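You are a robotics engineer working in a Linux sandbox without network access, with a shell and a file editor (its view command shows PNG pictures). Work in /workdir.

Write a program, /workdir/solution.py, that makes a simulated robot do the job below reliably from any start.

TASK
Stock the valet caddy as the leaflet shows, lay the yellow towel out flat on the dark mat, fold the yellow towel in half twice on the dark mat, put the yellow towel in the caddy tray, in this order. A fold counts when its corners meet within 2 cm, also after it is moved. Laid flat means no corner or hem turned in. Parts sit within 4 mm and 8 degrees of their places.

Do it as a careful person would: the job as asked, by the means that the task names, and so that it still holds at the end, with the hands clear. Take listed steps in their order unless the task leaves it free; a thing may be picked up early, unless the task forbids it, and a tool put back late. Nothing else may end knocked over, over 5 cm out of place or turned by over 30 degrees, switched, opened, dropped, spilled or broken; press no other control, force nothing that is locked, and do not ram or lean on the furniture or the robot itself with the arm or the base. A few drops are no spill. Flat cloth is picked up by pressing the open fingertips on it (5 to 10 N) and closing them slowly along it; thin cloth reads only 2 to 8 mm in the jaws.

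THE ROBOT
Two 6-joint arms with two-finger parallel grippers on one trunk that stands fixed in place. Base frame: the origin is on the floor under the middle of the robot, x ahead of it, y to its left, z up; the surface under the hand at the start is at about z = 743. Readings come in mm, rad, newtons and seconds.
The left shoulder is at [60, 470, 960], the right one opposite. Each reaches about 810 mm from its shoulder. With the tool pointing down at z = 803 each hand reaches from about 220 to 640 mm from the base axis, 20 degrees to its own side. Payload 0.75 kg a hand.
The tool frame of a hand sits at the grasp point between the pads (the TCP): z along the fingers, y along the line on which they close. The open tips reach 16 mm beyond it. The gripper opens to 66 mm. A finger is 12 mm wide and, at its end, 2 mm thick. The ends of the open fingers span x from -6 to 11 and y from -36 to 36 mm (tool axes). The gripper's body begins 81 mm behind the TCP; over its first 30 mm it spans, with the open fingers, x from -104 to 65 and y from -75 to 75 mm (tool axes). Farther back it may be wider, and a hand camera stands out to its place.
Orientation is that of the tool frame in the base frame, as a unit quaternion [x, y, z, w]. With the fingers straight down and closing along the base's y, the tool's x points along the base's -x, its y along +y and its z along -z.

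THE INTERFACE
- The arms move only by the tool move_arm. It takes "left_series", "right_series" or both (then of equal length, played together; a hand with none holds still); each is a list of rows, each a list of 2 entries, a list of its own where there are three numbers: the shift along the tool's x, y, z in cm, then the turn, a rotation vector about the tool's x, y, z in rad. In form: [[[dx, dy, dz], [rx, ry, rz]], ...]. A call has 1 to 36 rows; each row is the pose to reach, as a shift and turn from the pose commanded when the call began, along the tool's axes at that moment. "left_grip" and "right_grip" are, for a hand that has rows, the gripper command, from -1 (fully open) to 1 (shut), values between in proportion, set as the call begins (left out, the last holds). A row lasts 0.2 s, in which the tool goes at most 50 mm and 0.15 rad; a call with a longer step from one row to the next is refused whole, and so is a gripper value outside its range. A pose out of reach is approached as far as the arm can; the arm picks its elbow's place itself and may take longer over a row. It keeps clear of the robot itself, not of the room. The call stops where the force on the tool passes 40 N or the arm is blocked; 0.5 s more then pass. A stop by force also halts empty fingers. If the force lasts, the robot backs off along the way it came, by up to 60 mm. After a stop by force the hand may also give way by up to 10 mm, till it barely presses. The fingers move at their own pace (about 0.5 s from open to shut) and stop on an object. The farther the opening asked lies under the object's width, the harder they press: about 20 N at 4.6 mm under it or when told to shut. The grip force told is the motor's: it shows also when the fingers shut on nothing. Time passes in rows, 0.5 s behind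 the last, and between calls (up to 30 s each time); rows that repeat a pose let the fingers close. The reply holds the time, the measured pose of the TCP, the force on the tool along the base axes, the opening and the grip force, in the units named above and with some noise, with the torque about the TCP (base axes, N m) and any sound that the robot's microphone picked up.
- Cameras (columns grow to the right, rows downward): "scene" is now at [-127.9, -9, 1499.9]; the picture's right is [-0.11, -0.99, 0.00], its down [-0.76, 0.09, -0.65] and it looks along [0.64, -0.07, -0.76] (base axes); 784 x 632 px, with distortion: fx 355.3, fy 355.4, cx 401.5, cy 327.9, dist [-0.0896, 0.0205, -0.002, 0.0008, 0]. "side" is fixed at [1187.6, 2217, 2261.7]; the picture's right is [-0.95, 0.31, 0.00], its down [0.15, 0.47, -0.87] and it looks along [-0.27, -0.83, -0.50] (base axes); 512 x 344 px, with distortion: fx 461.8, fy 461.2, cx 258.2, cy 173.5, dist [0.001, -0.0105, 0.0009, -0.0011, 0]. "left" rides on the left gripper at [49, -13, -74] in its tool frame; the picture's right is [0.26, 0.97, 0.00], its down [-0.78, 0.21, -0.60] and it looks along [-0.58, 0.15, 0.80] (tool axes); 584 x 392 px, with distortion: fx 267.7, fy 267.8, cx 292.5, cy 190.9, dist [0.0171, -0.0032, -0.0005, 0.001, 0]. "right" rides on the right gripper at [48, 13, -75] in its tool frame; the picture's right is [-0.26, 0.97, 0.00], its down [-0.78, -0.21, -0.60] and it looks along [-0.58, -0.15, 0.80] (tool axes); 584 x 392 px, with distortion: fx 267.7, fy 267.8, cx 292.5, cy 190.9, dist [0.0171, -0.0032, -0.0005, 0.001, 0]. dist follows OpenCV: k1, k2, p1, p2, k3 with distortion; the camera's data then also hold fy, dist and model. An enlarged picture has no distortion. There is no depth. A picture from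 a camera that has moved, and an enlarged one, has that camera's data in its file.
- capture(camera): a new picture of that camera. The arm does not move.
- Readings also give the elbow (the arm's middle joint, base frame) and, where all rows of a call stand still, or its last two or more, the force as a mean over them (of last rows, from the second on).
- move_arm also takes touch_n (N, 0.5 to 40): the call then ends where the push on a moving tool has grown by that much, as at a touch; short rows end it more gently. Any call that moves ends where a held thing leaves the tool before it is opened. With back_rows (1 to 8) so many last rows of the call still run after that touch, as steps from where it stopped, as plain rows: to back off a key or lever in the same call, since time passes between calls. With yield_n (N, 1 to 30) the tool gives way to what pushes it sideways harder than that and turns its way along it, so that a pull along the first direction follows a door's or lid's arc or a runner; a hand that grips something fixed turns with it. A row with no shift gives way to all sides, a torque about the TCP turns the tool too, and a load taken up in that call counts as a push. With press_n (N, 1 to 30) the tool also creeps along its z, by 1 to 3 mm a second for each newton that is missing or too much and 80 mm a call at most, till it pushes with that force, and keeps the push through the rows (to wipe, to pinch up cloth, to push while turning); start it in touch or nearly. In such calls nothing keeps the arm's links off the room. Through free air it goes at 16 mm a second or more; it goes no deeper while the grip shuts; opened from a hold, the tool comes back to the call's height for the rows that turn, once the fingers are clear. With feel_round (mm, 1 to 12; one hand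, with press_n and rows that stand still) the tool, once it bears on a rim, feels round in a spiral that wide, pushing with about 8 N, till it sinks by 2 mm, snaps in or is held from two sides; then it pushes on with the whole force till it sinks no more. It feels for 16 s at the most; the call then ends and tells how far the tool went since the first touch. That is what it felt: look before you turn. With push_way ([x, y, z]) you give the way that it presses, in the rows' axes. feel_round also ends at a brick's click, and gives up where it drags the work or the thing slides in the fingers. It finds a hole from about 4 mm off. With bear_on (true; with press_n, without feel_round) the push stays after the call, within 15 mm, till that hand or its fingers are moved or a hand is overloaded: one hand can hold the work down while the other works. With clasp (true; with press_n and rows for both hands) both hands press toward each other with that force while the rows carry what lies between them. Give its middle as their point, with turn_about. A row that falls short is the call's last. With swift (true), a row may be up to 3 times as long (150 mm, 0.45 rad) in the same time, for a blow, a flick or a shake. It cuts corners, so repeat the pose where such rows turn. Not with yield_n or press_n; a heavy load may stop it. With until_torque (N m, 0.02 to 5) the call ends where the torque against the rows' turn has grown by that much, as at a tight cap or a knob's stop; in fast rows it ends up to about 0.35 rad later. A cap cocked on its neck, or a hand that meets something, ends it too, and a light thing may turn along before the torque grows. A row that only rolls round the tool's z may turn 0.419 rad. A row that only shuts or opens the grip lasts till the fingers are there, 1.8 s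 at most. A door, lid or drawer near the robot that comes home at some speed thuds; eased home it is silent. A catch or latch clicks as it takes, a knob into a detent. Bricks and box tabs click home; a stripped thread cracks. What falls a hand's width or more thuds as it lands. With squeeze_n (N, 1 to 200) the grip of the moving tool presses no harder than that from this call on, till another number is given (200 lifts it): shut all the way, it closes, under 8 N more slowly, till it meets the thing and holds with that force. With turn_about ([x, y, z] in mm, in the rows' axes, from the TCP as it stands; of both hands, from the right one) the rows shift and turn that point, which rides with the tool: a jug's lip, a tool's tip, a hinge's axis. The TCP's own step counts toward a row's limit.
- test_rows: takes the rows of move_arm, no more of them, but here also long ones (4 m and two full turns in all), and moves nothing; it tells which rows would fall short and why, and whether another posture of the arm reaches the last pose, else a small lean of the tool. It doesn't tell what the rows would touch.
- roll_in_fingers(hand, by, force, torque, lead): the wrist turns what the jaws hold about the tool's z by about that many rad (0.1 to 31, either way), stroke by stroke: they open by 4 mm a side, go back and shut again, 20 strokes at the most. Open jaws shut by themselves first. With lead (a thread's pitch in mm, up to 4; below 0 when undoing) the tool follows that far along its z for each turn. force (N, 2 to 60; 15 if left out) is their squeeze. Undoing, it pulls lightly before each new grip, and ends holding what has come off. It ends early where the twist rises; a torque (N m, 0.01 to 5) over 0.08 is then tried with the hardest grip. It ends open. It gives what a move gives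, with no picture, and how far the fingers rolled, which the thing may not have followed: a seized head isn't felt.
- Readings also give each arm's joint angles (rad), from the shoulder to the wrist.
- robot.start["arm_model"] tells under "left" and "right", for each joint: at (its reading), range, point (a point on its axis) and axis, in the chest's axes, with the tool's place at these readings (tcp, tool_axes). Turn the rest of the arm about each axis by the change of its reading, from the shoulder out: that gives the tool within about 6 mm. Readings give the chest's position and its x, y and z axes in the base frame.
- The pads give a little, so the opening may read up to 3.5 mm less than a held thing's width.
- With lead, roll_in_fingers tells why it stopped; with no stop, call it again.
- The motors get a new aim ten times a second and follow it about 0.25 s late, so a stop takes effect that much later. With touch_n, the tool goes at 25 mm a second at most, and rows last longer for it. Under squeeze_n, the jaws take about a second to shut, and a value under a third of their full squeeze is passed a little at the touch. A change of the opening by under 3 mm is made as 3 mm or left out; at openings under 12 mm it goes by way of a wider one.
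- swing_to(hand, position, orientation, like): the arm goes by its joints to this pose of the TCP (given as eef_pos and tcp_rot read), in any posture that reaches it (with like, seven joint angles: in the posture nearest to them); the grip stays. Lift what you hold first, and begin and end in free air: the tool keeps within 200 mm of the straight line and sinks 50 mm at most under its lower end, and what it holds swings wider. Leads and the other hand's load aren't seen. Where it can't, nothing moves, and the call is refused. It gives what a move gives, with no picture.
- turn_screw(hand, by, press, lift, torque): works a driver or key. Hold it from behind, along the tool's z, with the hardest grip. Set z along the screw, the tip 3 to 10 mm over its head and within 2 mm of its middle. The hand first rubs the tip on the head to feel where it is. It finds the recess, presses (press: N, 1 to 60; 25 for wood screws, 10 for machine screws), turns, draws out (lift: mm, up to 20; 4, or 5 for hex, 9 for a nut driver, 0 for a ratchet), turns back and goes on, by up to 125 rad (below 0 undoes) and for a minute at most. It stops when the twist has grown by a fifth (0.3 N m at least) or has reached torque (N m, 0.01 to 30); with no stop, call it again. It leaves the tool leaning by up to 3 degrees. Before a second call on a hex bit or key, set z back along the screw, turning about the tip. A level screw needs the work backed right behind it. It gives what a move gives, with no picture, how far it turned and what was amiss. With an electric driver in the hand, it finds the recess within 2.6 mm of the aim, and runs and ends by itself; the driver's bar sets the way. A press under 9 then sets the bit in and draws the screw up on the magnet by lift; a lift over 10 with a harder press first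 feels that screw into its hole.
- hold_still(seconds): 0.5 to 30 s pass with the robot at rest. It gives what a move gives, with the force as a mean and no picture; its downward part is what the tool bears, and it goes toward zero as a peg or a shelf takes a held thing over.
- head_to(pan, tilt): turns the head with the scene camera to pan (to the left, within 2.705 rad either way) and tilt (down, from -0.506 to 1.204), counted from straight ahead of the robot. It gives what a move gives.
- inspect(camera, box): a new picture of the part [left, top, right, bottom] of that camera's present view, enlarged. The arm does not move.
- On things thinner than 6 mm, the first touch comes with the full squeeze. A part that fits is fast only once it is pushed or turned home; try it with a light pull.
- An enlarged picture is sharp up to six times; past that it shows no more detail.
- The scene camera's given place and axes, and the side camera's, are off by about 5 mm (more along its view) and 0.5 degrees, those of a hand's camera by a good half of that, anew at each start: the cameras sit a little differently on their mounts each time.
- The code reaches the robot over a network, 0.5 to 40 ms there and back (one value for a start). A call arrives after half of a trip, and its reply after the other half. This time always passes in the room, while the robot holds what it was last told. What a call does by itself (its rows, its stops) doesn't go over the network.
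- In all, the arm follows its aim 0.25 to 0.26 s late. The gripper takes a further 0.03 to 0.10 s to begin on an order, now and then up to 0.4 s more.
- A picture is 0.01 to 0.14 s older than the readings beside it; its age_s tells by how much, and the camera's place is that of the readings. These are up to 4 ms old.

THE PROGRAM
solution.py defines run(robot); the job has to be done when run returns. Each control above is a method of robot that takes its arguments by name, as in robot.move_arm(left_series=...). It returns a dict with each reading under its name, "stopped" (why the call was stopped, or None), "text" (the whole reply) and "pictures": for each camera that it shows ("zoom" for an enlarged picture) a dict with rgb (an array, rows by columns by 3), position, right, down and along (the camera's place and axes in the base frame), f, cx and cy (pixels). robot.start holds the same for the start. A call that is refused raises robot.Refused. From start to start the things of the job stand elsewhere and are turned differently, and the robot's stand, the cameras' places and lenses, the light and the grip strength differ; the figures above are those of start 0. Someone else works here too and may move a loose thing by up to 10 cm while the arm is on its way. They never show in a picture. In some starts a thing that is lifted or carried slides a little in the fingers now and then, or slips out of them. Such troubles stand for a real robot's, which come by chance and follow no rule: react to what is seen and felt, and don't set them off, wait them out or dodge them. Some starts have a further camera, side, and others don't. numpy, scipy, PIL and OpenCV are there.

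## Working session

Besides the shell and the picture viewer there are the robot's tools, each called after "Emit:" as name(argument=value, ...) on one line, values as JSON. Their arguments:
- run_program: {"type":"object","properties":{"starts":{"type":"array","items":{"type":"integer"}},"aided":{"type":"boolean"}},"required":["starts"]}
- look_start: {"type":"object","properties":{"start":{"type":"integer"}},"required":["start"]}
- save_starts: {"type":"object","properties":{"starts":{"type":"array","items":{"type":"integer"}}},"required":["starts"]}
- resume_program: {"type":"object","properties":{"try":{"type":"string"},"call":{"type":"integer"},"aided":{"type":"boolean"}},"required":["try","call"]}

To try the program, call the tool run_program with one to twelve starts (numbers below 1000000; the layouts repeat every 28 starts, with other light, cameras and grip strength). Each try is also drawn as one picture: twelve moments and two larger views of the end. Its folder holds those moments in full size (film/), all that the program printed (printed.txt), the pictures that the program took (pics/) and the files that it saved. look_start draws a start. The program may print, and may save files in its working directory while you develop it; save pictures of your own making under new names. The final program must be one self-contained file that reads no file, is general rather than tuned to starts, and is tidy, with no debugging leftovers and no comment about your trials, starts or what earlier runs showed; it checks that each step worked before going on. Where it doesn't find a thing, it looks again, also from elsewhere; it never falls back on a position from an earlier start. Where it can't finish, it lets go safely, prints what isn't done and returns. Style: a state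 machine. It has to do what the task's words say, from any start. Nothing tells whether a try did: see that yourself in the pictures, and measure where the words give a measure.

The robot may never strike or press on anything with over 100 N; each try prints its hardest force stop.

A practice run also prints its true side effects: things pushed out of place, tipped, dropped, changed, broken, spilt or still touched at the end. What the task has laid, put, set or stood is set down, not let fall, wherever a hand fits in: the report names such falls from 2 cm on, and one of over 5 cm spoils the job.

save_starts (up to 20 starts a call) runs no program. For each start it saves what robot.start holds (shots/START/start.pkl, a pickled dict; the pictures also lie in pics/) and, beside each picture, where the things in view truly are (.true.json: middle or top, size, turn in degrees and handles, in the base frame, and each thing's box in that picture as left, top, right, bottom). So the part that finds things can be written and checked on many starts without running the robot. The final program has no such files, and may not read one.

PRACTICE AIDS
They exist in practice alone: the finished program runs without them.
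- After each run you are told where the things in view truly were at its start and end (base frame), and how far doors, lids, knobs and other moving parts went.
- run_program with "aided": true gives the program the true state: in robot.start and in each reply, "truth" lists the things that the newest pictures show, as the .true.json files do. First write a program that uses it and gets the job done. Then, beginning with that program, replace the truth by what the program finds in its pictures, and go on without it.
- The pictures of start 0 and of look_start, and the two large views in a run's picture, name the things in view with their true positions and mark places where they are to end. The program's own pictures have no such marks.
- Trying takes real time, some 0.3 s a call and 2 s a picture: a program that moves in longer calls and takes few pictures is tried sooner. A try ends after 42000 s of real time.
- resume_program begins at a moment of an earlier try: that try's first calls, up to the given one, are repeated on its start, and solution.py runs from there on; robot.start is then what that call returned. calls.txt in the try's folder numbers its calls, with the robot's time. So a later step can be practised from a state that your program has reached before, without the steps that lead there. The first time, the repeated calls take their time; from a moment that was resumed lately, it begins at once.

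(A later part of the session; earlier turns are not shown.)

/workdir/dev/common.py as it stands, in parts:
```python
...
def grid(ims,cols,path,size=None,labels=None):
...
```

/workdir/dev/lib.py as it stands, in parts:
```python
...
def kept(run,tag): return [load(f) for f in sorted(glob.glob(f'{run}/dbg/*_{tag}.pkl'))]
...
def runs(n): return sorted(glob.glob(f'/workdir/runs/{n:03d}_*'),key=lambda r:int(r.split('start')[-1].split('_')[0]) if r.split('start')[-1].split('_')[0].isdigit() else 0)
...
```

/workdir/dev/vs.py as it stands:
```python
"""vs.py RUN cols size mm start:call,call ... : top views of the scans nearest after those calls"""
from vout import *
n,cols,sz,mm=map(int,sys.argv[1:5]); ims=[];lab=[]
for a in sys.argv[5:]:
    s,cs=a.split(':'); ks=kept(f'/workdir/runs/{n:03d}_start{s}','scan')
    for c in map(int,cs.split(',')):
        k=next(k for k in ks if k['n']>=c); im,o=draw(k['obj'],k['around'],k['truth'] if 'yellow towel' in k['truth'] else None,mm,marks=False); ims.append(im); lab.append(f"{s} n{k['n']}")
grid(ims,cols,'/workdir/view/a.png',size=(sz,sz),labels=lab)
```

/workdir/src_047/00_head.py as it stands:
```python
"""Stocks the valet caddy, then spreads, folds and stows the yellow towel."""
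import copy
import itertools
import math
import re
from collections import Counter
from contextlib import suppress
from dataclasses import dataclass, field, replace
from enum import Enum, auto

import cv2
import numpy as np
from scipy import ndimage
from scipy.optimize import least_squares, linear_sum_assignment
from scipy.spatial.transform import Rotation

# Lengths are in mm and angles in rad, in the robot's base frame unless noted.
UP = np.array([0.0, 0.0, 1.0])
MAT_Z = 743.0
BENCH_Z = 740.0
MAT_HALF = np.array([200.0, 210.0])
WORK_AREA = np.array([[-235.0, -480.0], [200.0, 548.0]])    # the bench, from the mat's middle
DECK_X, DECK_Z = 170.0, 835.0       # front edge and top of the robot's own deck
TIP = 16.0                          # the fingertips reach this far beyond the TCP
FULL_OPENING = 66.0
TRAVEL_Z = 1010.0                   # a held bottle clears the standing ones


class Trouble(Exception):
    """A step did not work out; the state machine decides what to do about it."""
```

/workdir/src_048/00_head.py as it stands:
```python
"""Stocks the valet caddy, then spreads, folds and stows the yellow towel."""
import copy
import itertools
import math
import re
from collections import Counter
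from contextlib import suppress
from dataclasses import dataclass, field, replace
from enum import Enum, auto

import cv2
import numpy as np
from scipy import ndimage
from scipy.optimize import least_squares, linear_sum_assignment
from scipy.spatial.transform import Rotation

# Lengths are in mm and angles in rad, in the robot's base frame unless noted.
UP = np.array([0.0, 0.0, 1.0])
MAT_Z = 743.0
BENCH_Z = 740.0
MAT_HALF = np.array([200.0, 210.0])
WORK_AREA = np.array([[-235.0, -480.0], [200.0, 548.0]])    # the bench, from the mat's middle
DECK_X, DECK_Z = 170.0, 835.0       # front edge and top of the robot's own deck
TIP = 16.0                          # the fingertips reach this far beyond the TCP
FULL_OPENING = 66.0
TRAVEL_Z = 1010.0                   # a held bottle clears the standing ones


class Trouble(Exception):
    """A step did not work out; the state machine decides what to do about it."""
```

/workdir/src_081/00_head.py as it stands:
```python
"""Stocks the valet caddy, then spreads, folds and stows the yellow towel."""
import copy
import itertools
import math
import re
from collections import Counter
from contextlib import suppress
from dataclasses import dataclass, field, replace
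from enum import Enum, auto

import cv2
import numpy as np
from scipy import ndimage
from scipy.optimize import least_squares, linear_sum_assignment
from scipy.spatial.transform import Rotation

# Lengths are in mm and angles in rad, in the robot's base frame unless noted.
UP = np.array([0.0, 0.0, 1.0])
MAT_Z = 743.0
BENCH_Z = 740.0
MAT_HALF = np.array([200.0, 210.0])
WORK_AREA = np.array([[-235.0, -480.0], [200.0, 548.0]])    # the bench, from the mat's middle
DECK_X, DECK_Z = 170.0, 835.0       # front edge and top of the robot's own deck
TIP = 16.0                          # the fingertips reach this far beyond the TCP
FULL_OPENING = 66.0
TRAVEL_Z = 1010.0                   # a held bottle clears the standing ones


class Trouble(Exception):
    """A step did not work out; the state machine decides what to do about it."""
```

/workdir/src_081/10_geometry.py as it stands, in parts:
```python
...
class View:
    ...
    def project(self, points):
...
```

```bash
cd /workdir; cat src/20_arm.py
```

```text
# ---------------------------------------------------------------- the arms

class Arm:
    """One arm's kinematics, with its calibrated joint offsets and its joints' friction."""

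    JOINTS = [0, 1, 3, 4, 5, 6]
    LAG_RISING = np.array([3.0, 10.0, 8.0, 3.0, 2.0, 4.0]) / 1000
    LAG_FALLING = np.array([-3.0, -25.0, -6.0, -3.0, -9.0, -4.0]) / 1000
    LOWEST = np.array([-2.0, -1.2, 0.55, -1.5, 0.2, -2.9])
    HIGHEST = np.array([2.0, 1.05, 2.7, 1.5, 2.1, 2.9])

    def __init__(self, name, start):
        model, chest = start["arm_model"][name], np.array(start["chest position"])
        self.name = name
        self.side = 1.0 if name == "left" else -1.0
        self.home = np.array(model["at"])[self.JOINTS]
        self.home_axes = unit(np.array(model["axis"])[self.JOINTS])
        self.home_points = np.array(model["point"])[self.JOINTS] + chest
        self.home_tcp = np.array(model["tcp"]) + chest
        self.home_tool = Rotation.from_matrix(np.array(model["tool_axes"]).T).as_matrix()
        self.shoulder = self.home_points[1]
        self.offsets = np.zeros(6)      # true joint angles less the readings
        self.mount = np.zeros(6)        # the camera's shift and turn on its mount
        self.lag = np.zeros(6)          # commanded joint angles less the readings
        self.gains = np.ones(3)         # the camera's white balance
        self.load = None                # the part that the fingers hold
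        self.obstacles = []             # the parts that stand by while it handles the towel
        self.read(start)
        self.eye_point = self.eye(View(start["pictures"][name]))[0]

    def read(self, reply):
        rough = np.array(reply[self.name + "_joint angles"])[self.JOINTS]
        self.told_point = np.array(reply[self.name + "_eef_pos"])
        self.told_axes = Rotation.from_quat(reply[self.name + "_tcp_rot"]).as_matrix()
        self.joints = self.refine(self.told_point, self.told_axes, rough)[0]
        self.width = reply[self.name + "_width"]
        self.force = np.array(reply[self.name + "_contact_force"])

    def forward(self, joints):
        """The TCP, the tool's axes and the Jacobian at these joint angles."""
        turn, shift = np.eye(3), np.zeros(3)
        axes, points = [], []
        for axis, point, angle in zip(self.home_axes, self.home_points, joints - self.home):
            axes.append(turn @ axis)
            points.append(turn @ point + shift)
            turn = turn @ turned(axis * angle)
            shift = points[-1] - turn @ point
        tcp = turn @ self.home_tcp + shift
        jacobian = np.hstack([np.cross(axes, tcp - np.array(points)), axes]).T
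        return tcp, turn @ self.home_tool, jacobian

    def refine(self, point, axes, joints):
        for _ in range(20):
            tcp, tool, jacobian = self.forward(joints)
            error = np.r_[point - tcp, turn_of(axes @ tool.T)]
            if length(error[:3]) < 0.05 and length(error[3:]) < 2e-4:
                return joints, True
            step = np.linalg.lstsq(jacobian, error, rcond=None)[0]
            joints = joints + step * min(1.0, 0.5 / np.abs(step).max())
        return joints, False

    def azimuth(self, point):
        return bearing(point[:2] - self.shoulder[:2])

    def solve(self, place, slack=0.0):
        """The joint readings that truly put the tool at a place; None if it is out of reach."""
        axes = place.axes
        wrist = place.point - length(self.home_tcp - self.home_points[4]) * axes[:, 2]
        if length(wrist - self.shoulder) > length(np.diff(self.home_points[[1, 2, 4]], axis=0)).sum():
            return None
        azimuth = self.azimuth(wrist)
        seed = np.array([-self.side * azimuth, 0.3, 1.3, 0.0, 1.2, self.side * (place.yaw - azimuth)])
        joints, found = self.refine(place.point, axes, seed)
        joints = joints - self.offsets
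        within = np.all(joints > self.LOWEST - slack) and np.all(joints < self.HIGHEST + slack)
        return joints if found and within else None

    def reaches(self, *places):
        return all(self.solve(place) is not None for place in places)

    @property
    def place(self):
        """Where the tool truly is."""
        tcp, axes, _ = self.forward(self.joints + self.offsets)
        lean = unit(axes[:2, 2]) * math.acos(np.clip(-axes[2, 2], -1, 1))
        upright = turned([-lean[1], lean[0], 0.0]) @ axes
        near = self.side * (self.joints[5] + self.joints[3] - self.joints[0])
        return Place(tcp, near + wrap(bearing(-upright[:, 0]) - near), lean)

    def lag_after(self, lag, step):
        """The friction's lag once the joints have been asked to turn by a step."""
        share = np.clip(np.abs(step) / 0.003, 0, 1)
        falling = self.LAG_FALLING.copy()
        falling[1] *= length(self.told_point[:2] - self.shoulder[:2]) / 330
        return lag + share * (np.where(step > 0, self.LAG_RISING, falling) - lag)

    def camera(self, joints, eye, offsets, mount):
        """The true origin and axes of the hand camera; eye is its told place on the tool."""
        tcp, axes, _ = self.forward(joints + offsets)
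        return tcp + axes @ (eye[0] + mount[:3]), axes @ turned(mount[3:]) @ eye[1]

    def eye(self, view):
        return self.told_axes.T @ (view.origin - self.told_point), self.told_axes.T @ view.axes

    def finger_outlines(self):
        """For each finger, points in the tool's axes whose hull encloses it."""
        half = self.width / 2
        shape = np.array([[x, y, z] for z, xs, ys in FINGER_SECTIONS for x in xs for y in ys])
        return [(shape + [0, half, 0]) * [1, side, 1] for side in (1, -1)]

    def leaning(self, point, yaw=None, most=0.7, spare=12.0):
        """The most upright place, leaning away from the shoulder, that reaches a point."""
        way = unit(point[:2] - self.shoulder[:2])
        for angle in np.arange(0.0, most + 0.01, 0.05):
            place = Place(np.array(point, float), bearing(way) if yaw is None else yaw, way * angle)
            if self.reaches(place.shifted(at(way * spare, spare))):
                return place
        raise Trouble(f"the {self.name} hand does not reach {np.round(point)}")

    def aimed(self, target, distance, yaw, lean):
        """The place from which the camera sees a target just beyond the open fingertips."""
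        axes = Place(target, yaw, lean).axes
        return Place(target - axes @ (self.eye_point + distance * SIGHT_LINE), yaw, lean)

    def viewpoints(self, target, distance, lowest):
        """Places from which to look down on a target, the best first and each from another side."""
        azimuth, found = self.azimuth(target), []
        for roll in (0.0, 0.8, -0.8, 1.6, -1.6, 2.4, -2.4):
            for outward in np.arange(0.0, 0.9, 0.1):
                lean = outward * heading(azimuth) - 0.3 * heading(azimuth + roll)
                place = self.aimed(target, distance, azimuth + roll, lean)
                if place.point[2] > lowest and self.reaches(place, self.aimed(target, distance, azimuth + roll, 0.9 * lean)):
                    found.append((outward + 0.05 * abs(place.yaw - self.place.yaw), place))
                    break
        return [place for _, place in sorted(found, key=lambda pair: pair[0])]

    def within_reach(self, place):
        """A place in free air, leaning further out or in if that is needed to reach it."""
        way = unit(place.point[:2] - self.shoulder[:2])
        for angle in sorted(0.05 * np.arange(-10, 29), key=lambda angle: abs(angle - 0.01)):
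            leant = replace(place, lean=place.lean + way * angle)
            if self.reaches(leant, leant.shifted(at(way * 8, 0.0))):
                return leant
        raise Trouble(f"the {self.name} hand does not reach {np.round(place.point)}")


SIGHT_LINE = np.array([-0.32, 0.0, 0.947])      # in the tool's axes
# A finger's cross sections in the tool's axes: z, its extent in x, and in y beyond the pad.
FINGER_SECTIONS = [(17.0, (-5.0, 7.0), (0.0, 3.0)),
                   (-14.0, (-8.0, 15.0), (0.0, 14.0)),
                   (-36.0, (-11.0, 17.0), (0.0, 38.0)),
                   (-70.0, (-16.0, 15.0), (0.0, 36.0))]
# The gripper's body as boxes in the tool's axes: its rail, its motor, its stalk and the camera.
BODY = np.array([[[-25.0, -75.0, -111.0], [42.0, 75.0, -81.0]],
                 [[-28.0, -40.0, -170.0], [28.0, 40.0, -111.0]],
                 [[-104.0, -25.0, -150.0], [-28.0, 25.0, -95.0]],
                 [[35.0, -25.0, -90.0], [65.0, 25.0, -62.0]]])
BODY_POINTS = np.array([point for box in BODY for point in itertools.product(*np.linspace(*box, 6).T)])


def hands_apart(first, second):
    """The gap between the bodies of two hands at their places."""
    points = np.vstack([a.local(b.world(BODY_POINTS)) for a, b in ((first, second), (second, first))])[:, None]
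    return float(length(np.maximum(BODY[:, 0] - points, points - BODY[:, 1]).clip(0)).min())


class Rig:
    """The robot's controls in terms of true places."""

    def __init__(self, robot):
        self.robot = robot
        self.left, self.right = self.arms = [Arm(name, robot.start) for name in ("left", "right")]

    def other(self, arm):
        return self.right if arm is self.left else self.left

    def _read(self, reply):
        for arm in self.arms:
            arm.read(reply)
        return reply

    def wait(self, seconds):
        self._read(self.robot.hold_still(seconds=seconds))

    @staticmethod
    def _steps(paths, speed):
        """The paths cut into rows, with the same number of rows for each arm."""
        steps = {arm: [] for arm in paths}
        starts = {arm: arm.place for arm in paths}
        for goals in zip(*paths.values()):
            goals = dict(zip(paths, goals))
            count = max(max(length(goal.point - starts[arm].point),
                            330 * length(turn_of(goal.axes @ starts[arm].axes.T)),
                            330 * abs(goal.yaw - starts[arm].yaw))
                        for arm, goal in goals.items()) / (0.2 * speed)
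            count = max(1, math.ceil(count))
            for arm, goal in goals.items():
                steps[arm] += [starts[arm].toward(goal, (i + 1) / count) for i in range(count)]
            starts = goals
        return steps

    def _keep_apart(self, ways):
        now = {arm: arm.place for arm in self.arms}
        least = min(5.0, hands_apart(*now.values()) - 2)
        for places in zip(*ways.values()):
            if hands_apart(*{**now, **dict(zip(ways, places))}.values()) < least:
                raise Trouble("the hands would meet")

    def move(self, paths, speed=200.0, opening=None, pause=0, **options):
        """Takes each arm through its places (mm a second); returns why it stopped, or None."""
        paths = {arm: path if isinstance(path, list) else [path] for arm, path in paths.items()}
        plans, ways = {}, self._steps(paths, speed)
        self._keep_apart(ways)
        for arm, steps in ways.items():
            plans[arm] = [arm.solve(step, slack=0.1) for step in steps + steps[-1:] * pause]
            if any(joints is None for joints in plans[arm]):
                raise Trouble(f"a way is out of the {arm.name} hand's reach")
        first, count = 0, len(next(iter(plans.values())))
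        while first < count:
            call = dict(options)
            lags = {}
            for arm, plan in plans.items():
                call[arm.name + "_series"], lags[arm] = self._rows(arm, plan[first:first + 36])
            stopped = self._call(call, plans, opening)
            for arm, lag in lags.items():
                arm.lag = lag * (0.0 if stopped else 1.0)
            brushed = re.search(r"row (\d+).*left the tool", stopped or "")
            if stopped and (not brushed or any(arm.load for arm in plans)):
                return stopped
            first += max(1, int(brushed[1]) - 1) if brushed else 36     # cloth that slides off is no hindrance
        short = any(length(arm.place.point - path[-1].point) > 25 for arm, path in paths.items())
        return "a hand fell short" if short else None

    @staticmethod
    def _rows(arm, plan):
        """Rows that lead the joints by their friction's lag, and the lag at their end."""
        origin, axes, _ = arm.forward(arm.joints + arm.lag)
        rows, lag, last = [], arm.lag, arm.joints
        shift, turn = np.zeros(3), np.eye(3)
        for joints in plan:
            lag, last = arm.lag_after(lag, joints - last), joints
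            tcp, tool, _ = arm.forward(joints + lag)
            step, swing = axes.T @ (tcp - origin) - shift, turn_of(turn.T @ axes.T @ tool)
            share = 1 / max(1.0, length(step) / 49, length(swing) / 0.147)
            shift, turn = shift + share * step, turn @ turned(share * swing)
            rows.append([(shift / 10).tolist(), turn_of(turn).tolist()])
        return rows, lag

    def _call(self, call, arms, opening):
        if opening is not None:
            for arm in arms:
                call[arm.name + "_grip"] = float(np.clip(1 - 2 * opening / FULL_OPENING, -1, 1))
        try:
            return self._read(self.robot.move_arm(**call))["stopped"]
        except self.robot.Refused as refusal:
            raise Trouble(f"a move was refused: {refusal}") from None

    def allows(self, arm, place):
        """Whether the robot lets a hand go straight to a place, which may be near its own deck."""
        origin, axes, _ = arm.forward(arm.joints + arm.lag)
        joints = arm.solve(place, slack=0.1)
        if joints is None:
            return False
        tcp, tool, _ = arm.forward(joints)
        row = [(axes.T @ (tcp - origin) / 10).tolist(), turn_of(axes.T @ tool).tolist()]
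        return "fall short" not in self.robot.test_rows(**{arm.name + "_series": [row]})["text"]

    def stay(self, arms, rows=1, opening=None, **options):
        """Rows that stand still, to work the fingers or to press."""
        call = {arm.name + "_series": [[[0, 0, 0], [0, 0, 0]]] * rows for arm in arms}
        return self._call({**call, **options}, arms, opening)

    def press(self, shifts, force, rows, opening=None, lean=(0.0, 0.0), **options):
        """Presses hands down while each slides by its shift, and leans further about its
        fingertips, in all but the last two rows."""
        call, shares = {"press_n": force}, np.minimum(np.arange(1, rows + 1) / (rows - 2), 1.0)
        for arm, shift in shifts.items():
            turn = np.array([lean[1], -lean[0], 0.0]) @ arm.told_axes
            step = at(shift, 0.0) @ arm.told_axes + TIP * (UP - turned(turn) @ UP)
            call[arm.name + "_series"] = [[(share * step / 10).tolist(), (share * turn).tolist()] for share in shares]
        call["push_way"] = unit(sum(-UP @ arm.told_axes for arm in shifts)).tolist()
        return self._call({**call, **options}, list(shifts), opening)

    def go(self, paths, **options):
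        """A move that has to reach its end."""
        stopped = self.move(paths, **options)
        if stopped:
            raise Trouble(f"a move ended early: {stopped}")

    def settle(self, arm, goal, spot=np.zeros(3), within=1.0, tries=3):
        """Corrects sideways until a spot that rides with the tool stands where the goal has it."""
        for _ in range(tries):
            here = arm.place
            miss = (goal.world(spot) - here.world(spot))[:2]
            trace('  settle', miss, here.point[2] - goal.point[2], length(here.lean - goal.lean) * 1000)  # dev
            if length(miss) < within:
                return
            self.go({arm: here.shifted(at(0.8 * miss, -0.7))}, pause=3)

    def travel(self, arm, goal, height=TRAVEL_Z, **options):
        """Goes up, over and down to a place."""
        here = arm.place
        path = [goal]
        if goal.point[2] < height - 5:
            path.insert(0, arm.within_reach(goal.at_height(height)))
        if here.point[2] < height - 15:
            path.insert(0, arm.within_reach(here.at_height(height)))
        self.go({arm: path}, **options)

    def rest(self, arm):
        """Draws a hand back to its own side, out of the other's way."""
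        goal = Place(at(arm.shoulder[:2] + [270.0, 0.0], TRAVEL_Z + 40), 0.0)
        if length(arm.place.point - goal.point) > 60:
            self.travel(arm, goal)

    def _true_view(self, arm, picture):
        view = View(picture)
        view.rgb = cv2.transform(view.rgb, np.diag(arm.gains))
        view.joints, view.eye = arm.joints, arm.eye(view)
        view.origin, view.axes = arm.camera(arm.joints, view.eye, arm.offsets, arm.mount)
        return view.behind([arm.place.world(outline) for outline in arm.finger_outlines()])

    def look(self, arm):
        return self._true_view(arm, self.robot.capture(camera=arm.name)["pictures"][arm.name])

    def enlarge(self, arm, view, points, margin=0.0):
        """An enlarged picture of the part of a present view that holds the points."""
        pixels = view.project(points).reshape(-1, 2)
        low = np.clip(pixels.min(0) - margin, 0, view.size - 12)
        high = np.clip(pixels.max(0) + margin, low + 10, view.size - 1)
        reply = self.robot.inspect(camera=arm.name, box=[int(v) for v in (*low, *high)])
        return self._true_view(arm, reply["pictures"]["zoom"])
```

```bash
cd /workdir/dev; python3 vs.py 89 5 380 520 196:465,538,617,824,897 199:495,576,819,870,918 201:547,620,873,945,1018 203:428,507,653,704,973
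```

```text
(no output)
```

View /workdir/view/a.png

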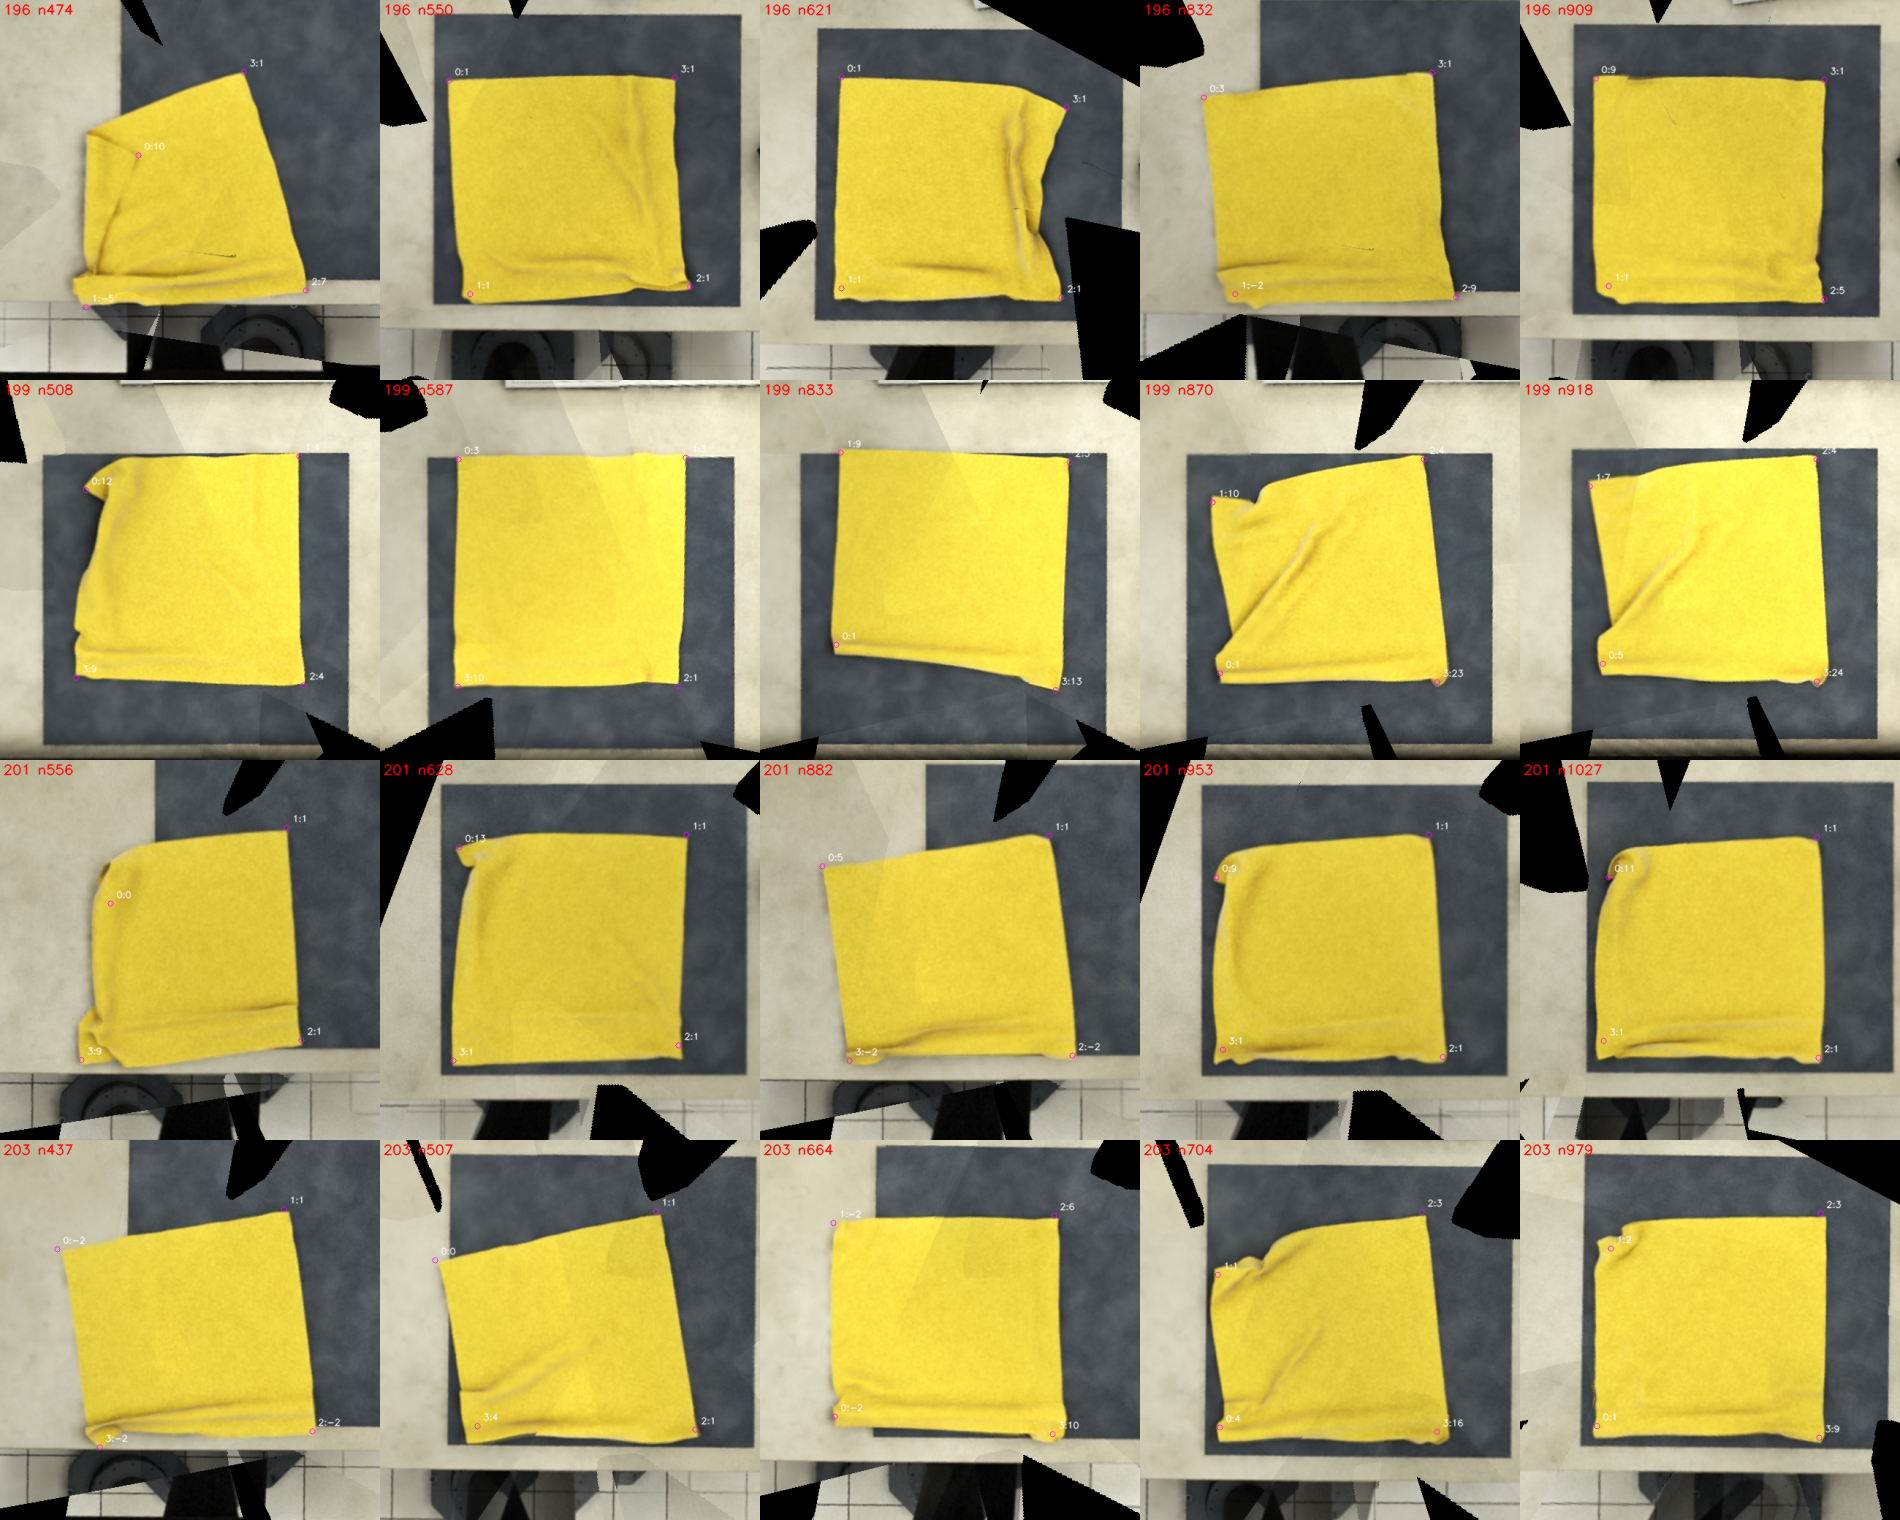

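```bash
cd /workdir/dev; python3 vs.py 89 5 380 520 200:446,830 205:465,539,808 206:542,615,768,969,1018 210:503,552,727,840 218:478,631,696,838 219:439,934
```

```text
(no output)
```

View /workdir/view/a.png

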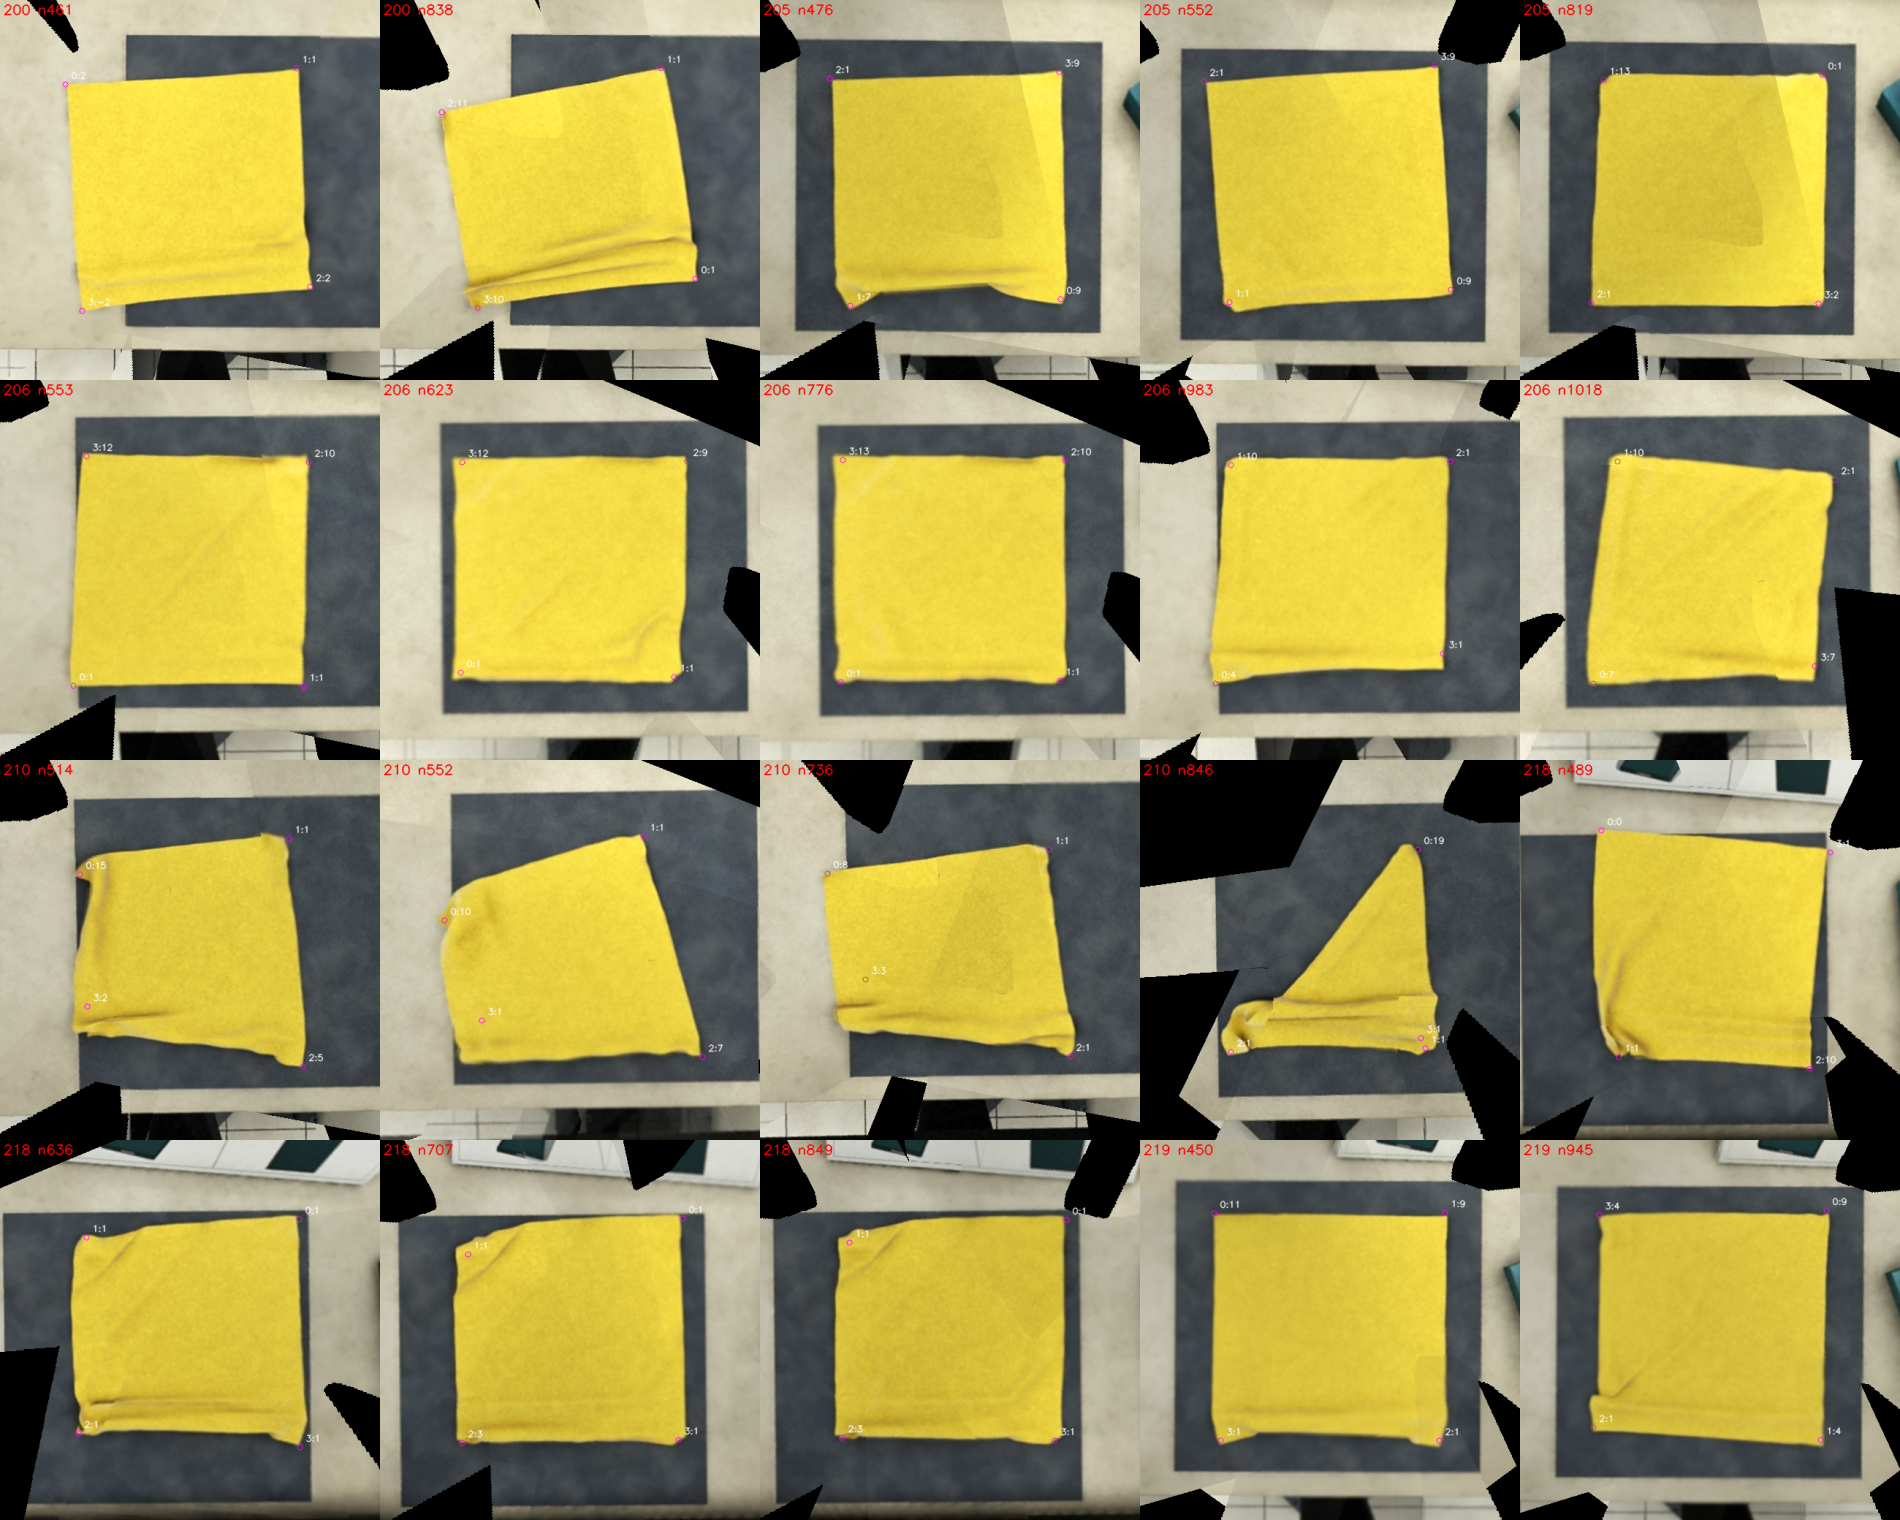

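```bash
cd /workdir; cat > dev/uv.py <<'E'
"""uv.py RUN [starts]: corner offsets per step. u toward the open long side, v toward the open end (outward positive)"""
import sys,re,glob,numpy as np,math
run=sys.argv[1]; starts=sys.argv[2:] or sorted((d.split('start')[1] for d in glob.glob(f'/workdir/runs/{run}_start*')),key=int)
f=lambda d:'(%d,%d,%d)'%tuple(np.round(d)) if len(d)==3 else '(%d,%d)'%tuple(np.round(d))
for s in starts:
    order=None; out=[]; laid=None; frame=0; st=''
    for l in open(f'/workdir/runs/{run}_start{s}/log.txt'):
        if '== ' in l: st=l.split('== ')[1].strip()
        if 'LAID' in l: laid=float(l.split()[-2])
        if 'FRAME' in l: frame=float(l.split()[-1])
        if 'TROUBLE' in l and order is not None: out.append('!'+l.split('TROUBLE')[1].strip()[:40])
        m=re.search(r'TOWEL (\S+) (\[\[.*?\]\])',l)
        if '== FOLD_ONCE' in l:
            d=c[:,:2]-c[:,:2].mean(0); order=[int((d@w).argmax()) for w in ([1,-1],[-1,-1],[-1,1],[1,1])]; out.append('\n'+s+'@'+l[1:].split()[0]); laid=None; frame=0
        if '== FIND_TOWEL' in l: order=None
        if not m: continue
        c=np.array(eval(m[2])); tag=m[1]
        if order is None: continue
        L=c[order]
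        if np.linalg.norm(L[0]-L[1])>100: continue
        if np.linalg.norm(L[0]-L[3])>120:
            if tag not in('rough','fold1','turned','matched','held'): continue
            v=(L[0]-L[3])[:2]; v/=np.linalg.norm(v); u=np.array([-v[1],v[0]]); R=np.array([[*u,0],[*v,0],[0,0,1]])
            out.append(f'{tag} 2-1{f(R@(L[1]-L[0]))} 3-4{f(R@(L[2]-L[3])*[1,-1,1])}')
        else:
            if tag in('hang4',): continue
            a=laid if tag in('in','tray','felt_tray','tidied') else frame
            R=np.array([[-math.sin(a),math.cos(a),0],[math.cos(a),math.sin(a),0],[0,0,1]])
            out.append(f'\n   {tag} '+' '.join(f(R@(p-L[1])) for p in L[[0,2,3]]))
    if out: print(' '.join(out).lstrip('\n'))
E
python3 dev/uv.py 089
cat > dev/tm.py <<'E'
import sys,re,glob,collections,numpy as np
T=collections.defaultdict(list)
for d in glob.glob(f'/workdir/runs/{sys.argv[1]}_start*'):
    last=None
    for l in open(d+'/log.txt'):
        m=re.match(r'\[(\d+) (\d+)s (\d+)r\] == (.*)',l)
        if m:
            v=np.array(list(map(int,m.groups()[:3])))
            if last: T[last[0]].append(v-last[1])
            last=(m[4],v)
for k,v in T.items(): print(k,len(v),np.median(v,0))
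E
python3 dev/tm.py 089; grep -B14 -m1 'would meet' runs/089_start200/log.txt | cut -c1-170
```

```text
200@533 rough 2-1(0,-2,15) 3-4(9,-10,16) fold1 2-1(7,-6,10) 3-4(11,-4,9) !the hands would meet 
200@912 rough 2-1(8,0,13) 3-4(13,-7,3) fold1 2-1(5,-2,9) 3-4(8,-4,0) !the hands would meet
205@553 rough 2-1(8,-2,-4) 3-4(-4,-17,15) fold1 2-1(8,-3,-3) 3-4(0,-21,15) !the hands would meet !letting go the towel slipped out of the  
205@820 rough 2-1(-5,5,13) 3-4(13,2,14) fold1 2-1(-8,1,12) 3-4(13,-1,8) !the hands would meet
206@777 rough 2-1(-7,-11,15) 3-4(-1,5,14) fold1 2-1(0,-7,7) 3-4(0,5,11) !the hands would meet
212@457 rough 2-1(4,-10,13) 3-4(7,1,8) fold1 2-1(8,-10,8) 3-4(8,2,7) !the hands would meet 
212@870 rough 2-1(27,-7,8) 3-4(18,-3,10) fold1 2-1(25,-7,4) 3-4(25,-2,0) turned 2-1(24,13,4) 3-4(19,3,2) held 2-1(24,13,4) 3-4(19,3,12) 
   placed (-24,-5,-6) (-14,-26,13) (-35,-23,6) 
   rough (-22,-5,-6) (-9,18,2) (-27,-15,7) 
   fold2 (-23,-5,-3) (-10,20,2) (-27,-9,4) 
   felt_mat (-24,-5,-3) (-14,27,1) (-28,-4,3) 
   held3 (-24,-5,-3) (-13,27,2) (-27,-3,3) 
   in (-13,0,0) (10,26,0) (4,24,24) 
   tray (-13,0,1) (10,26,0) (8,26,23) 
   felt_tray (-13,1,2) (11,26,0) (12,30,15) !the towel does not lie folded in the tra
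215@444 rough 2-1(-6,-1,15) 3-4(-3,2,14) fold1 2-1(-1,-4,11) 3-4(7,1,11) turned 2-1(-6,0,10) 3-4(-3,1,8) held 2-1(-6,0,10) 3-4(2,4,0) 
   placed (4,-2,-7) (-11,-32,8) (-13,-26,10) 
   rough (2,-2,-4) (-7,7,10) (-15,-9,9) 
   fold2 (1,-2,-3) (-7,11,7) (-19,-7,4) 
   felt_mat (5,-7,-2) (-6,11,6) (-18,-8,5) 
   held3 (5,-7,-2) (-6,10,7) (-17,-8,5) 
   in (-10,-16,-4) (2,-2,8) (9,-22,3) 
   tray (-10,-16,-4) (2,-2,7) (9,-22,3) 
   felt_tray (-10,-16,-3) (3,1,6) (10,-19,4)
219@529 rough 2-1(-10,0,13) 3-4(12,-17,2) fold1 2-1(0,0,12) 3-4(12,-15,0) turned 2-1(-10,5,7) 3-4(14,-12,-1) held 2-1(-10,6,7) 3-4(6,-1,2) 
   placed (8,-7,-2) (5,-25,17) (-1,-26,15) 
   rough (8,-7,-2) (2,3,16) (-4,-7,12) 
   fold2 (7,-6,-2) (2,8,3) (-4,5,4) 
   felt_mat (7,-7,-2) (3,8,2) (-3,6,4) 
   held3 (4,-6,-2) (5,6,2) (1,3,3) 
   in (5,-12,-2) (19,-6,0) (19,-7,2) 
   tray (5,-12,-2) (19,-6,0) (19,-6,2) 
   felt_tray (5,-13,-1) (19,-6,1) (21,-7,3)
CALIBRATE 12 [36.  62.  82.5]
READ_LEAFLET 12 [3. 5. 6.]
FIND_CADDY 14 [ 5.  9. 12.]
FIND_PARTS 14 [ 8.   8.  12.5]
NEXT_PART 99 [0. 0. 0.]
HAND_OVER 84 [18.  27.  35.5]
SEAT_PART 85 [24. 38. 53.]
CHECK_STOCK 13 [ 7. 12. 14.]
FIND_TOWEL 105 [ 9. 10. 15.]
DRAW_OUT 57 [ 14.  35. 143.]
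DOUBLE 50 [ 31.  49. 261.]
TAKE_SECOND 29 [ 13.  23. 117.]
OPEN_OUT 26 [ 21.   35.5 200.5]
FOLD_ONCE 9 [ 83. 136. 370.]
TURN_TOWEL 9 [ 24.  47. 169.]
FOLD_AGAIN 3 [ 98. 154. 463.]
STOW 3 [ 26.  42. 185.]
CHECK_TRAY 3 [ 46.  69. 208.]
SPREAD 39 [ 28.  52. 199.]
SMOOTH_OUT 37 [ 33.  64. 138.]
[622 1040s 2315r]   down [0.3,-0.8,5.0] [-1.46,4.82]
[623 1041s 2323r]   pressed [339.7,36.7,746.1] [-6.5,13.1,12.4]
[624 1043s 2331r]   pressed [339.6,36.9,746.1] [-7.0,9.4,6.7]
[625 1045s 2341r]   pinched [359.0,30.6,744.2] 8.50
[627 1046s 2352r]   scooped [358.8,36.3] [6.1,-5.5] 2.20
[629 1049s 2371r]   down [0.2,0.6,22.5] [0.49,-2.46]
[630 1050s 2380r]   down [-0.9,1.5,10.6] [0.79,0.19]
[631 1052s 2385r]   down [0.4,-1.35,2.89] [1.49,-3.75]
[632 1053s 2393r]   pressed [334.5,-183.0,746.0] [-1.8,-1.3,11.5]
[633 1055s 2401r]   pressed [334.3,-183.1,746.0] [-0.6,0.3,9.0]
[634 1057s 2414r]   pinched [351.3,-183.8,744.3] 8.20
[636 1058s 2424r]   scooped [353.2,-183.8] [-0.01,0.27] 2.20
[637 1058s 2425r] TOWEL held4 [[477.0,85.0,746.0],[475.0,-229.0,744.0],[481.0,-225.0,755.0],[489.0,82.0,754.0]] open 0.44 top 785.00 {}
[637 1058s 2425r] ERR [2.20,2.20]
[638 1061s 2444r] TROUBLE the hands would meet
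```

```bash
cd /workdir/dev; cat > vp.py <<'E'
"""vp.py RUN cols size [starts] : peer pictures with true corners"""
from lib import *
n,cols,sz=map(int,sys.argv[1:4]); ims=[];lab=[]
stages=os.environ.get('ST','mat,tray').split(',')
for r in runs(n):
    s=r.split('start')[-1]
    if sys.argv[4:] and s not in sys.argv[4:]: continue
    for k in kept(r,'peer'):
        if k.get('stage') not in stages: continue
        v=k['obj']; im=v.rgb.copy(); c=np.array(k['truth']['yellow towel']['own_corners'],float)
        for i,p in enumerate(v.project(c[np.argsort(c[:,2])])):
            cv2.circle(im,tuple(int(x) for x in p),7,[(255,0,0),(0,160,0),(0,0,255),(255,0,255)][i],2)
        ims.append(im); lab.append(f"{s} {k['stage']} {k['slant']}")
grid(ims,cols,'/workdir/view/a.png',size=(sz,sz*3//4),labels=lab)
E
python3 vp.py 89 4 460; grep -h FEEL ../runs/089_start21[259]/log.txt | awk '{print $5,$6,$7}' | sed -E 's/\[[-0-9.]+,[-0-9.]+,//' | tr '\n' ' '; grep -n 'TRAY\|BLOCK\|HOLE_Z\|CADDY' ../src/40_kit.py ../src/00_head.py | head -20; ls ../exp
```

```text
mat 32 749.20] mat 20 748.30] mat 14 747.60] mat 8 746.10] tray 32 749.20] tray 20 747.50] tray 14 745.30] tray 8 749.60] mat 32 750.80] mat 20 750.00] mat 14 749.30] mat 8 747.00] tray 32 749.90] tray 20 749.90] tray 14 748.60] tray 8 748.30] mat 32 750.20] mat 20 750.40] mat 14 749.50] mat 8 747.30] tray 32 748.30] tray 20 749.00] tray 14 748.60] tray 8 747.10] ../src/40_kit.py:34:BLOCK_Z, HOLE_Z, TRAY_Z = 780.0, 748.0, 744.0
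../src/40_kit.py:35:BLOCK = np.array([[-102.0, 42.0], [102.0, 42.0], [102.0, 161.0], [-102.0, 161.0]])
../src/40_kit.py:36:TRAY_MIDDLE, TRAY_HALF = np.array([0.0, -59.0]), 96.0
../src/40_kit.py:206:    points = at(grid, BLOCK_Z)
../src/40_kit.py:220:        beyond = (np.abs(local) - BLOCK[2]).max(-1)
../src/40_kit.py:221:        pattern = np.where(beyond < 0, np.where(local[..., 1] > BLOCK[0, 1], 1.0, 0.25), -1.0 * (beyond < 20))
../src/40_kit.py:233:    edges = [line(BLOCK[i - 1], BLOCK[i], 24) for i in range(4)]
../src/40_kit.py:240:        block = Frame(caddy.world(BLOCK.mean(0)) + values[:2], caddy.yaw + values[2])
../src/40_kit.py:241:        return Frame(block.world(-BLOCK.mean(0)), block.yaw)
../src/40_kit.py:243:    values, contrast = fit_edges(view, lambda values: at(moved(values).world(edges), BLOCK_Z), [8, 8, 0.06])
base.py
c1.py
c2.py
cl.py
cm.py
e1.py
e2.py
e2b.py
e3.py
e4.py
e5.py
full.py
p1.py
res.py
s1.py
s2.py
s3.py
s4.py
s5.py
s6.py
s7.py
s8.py
stock.py
t1.py
t2.py
tw.py
x.py
x1.py
x2.py
x3.py
x4.py
x5.py
x6.py
x7.py
x8.py
```

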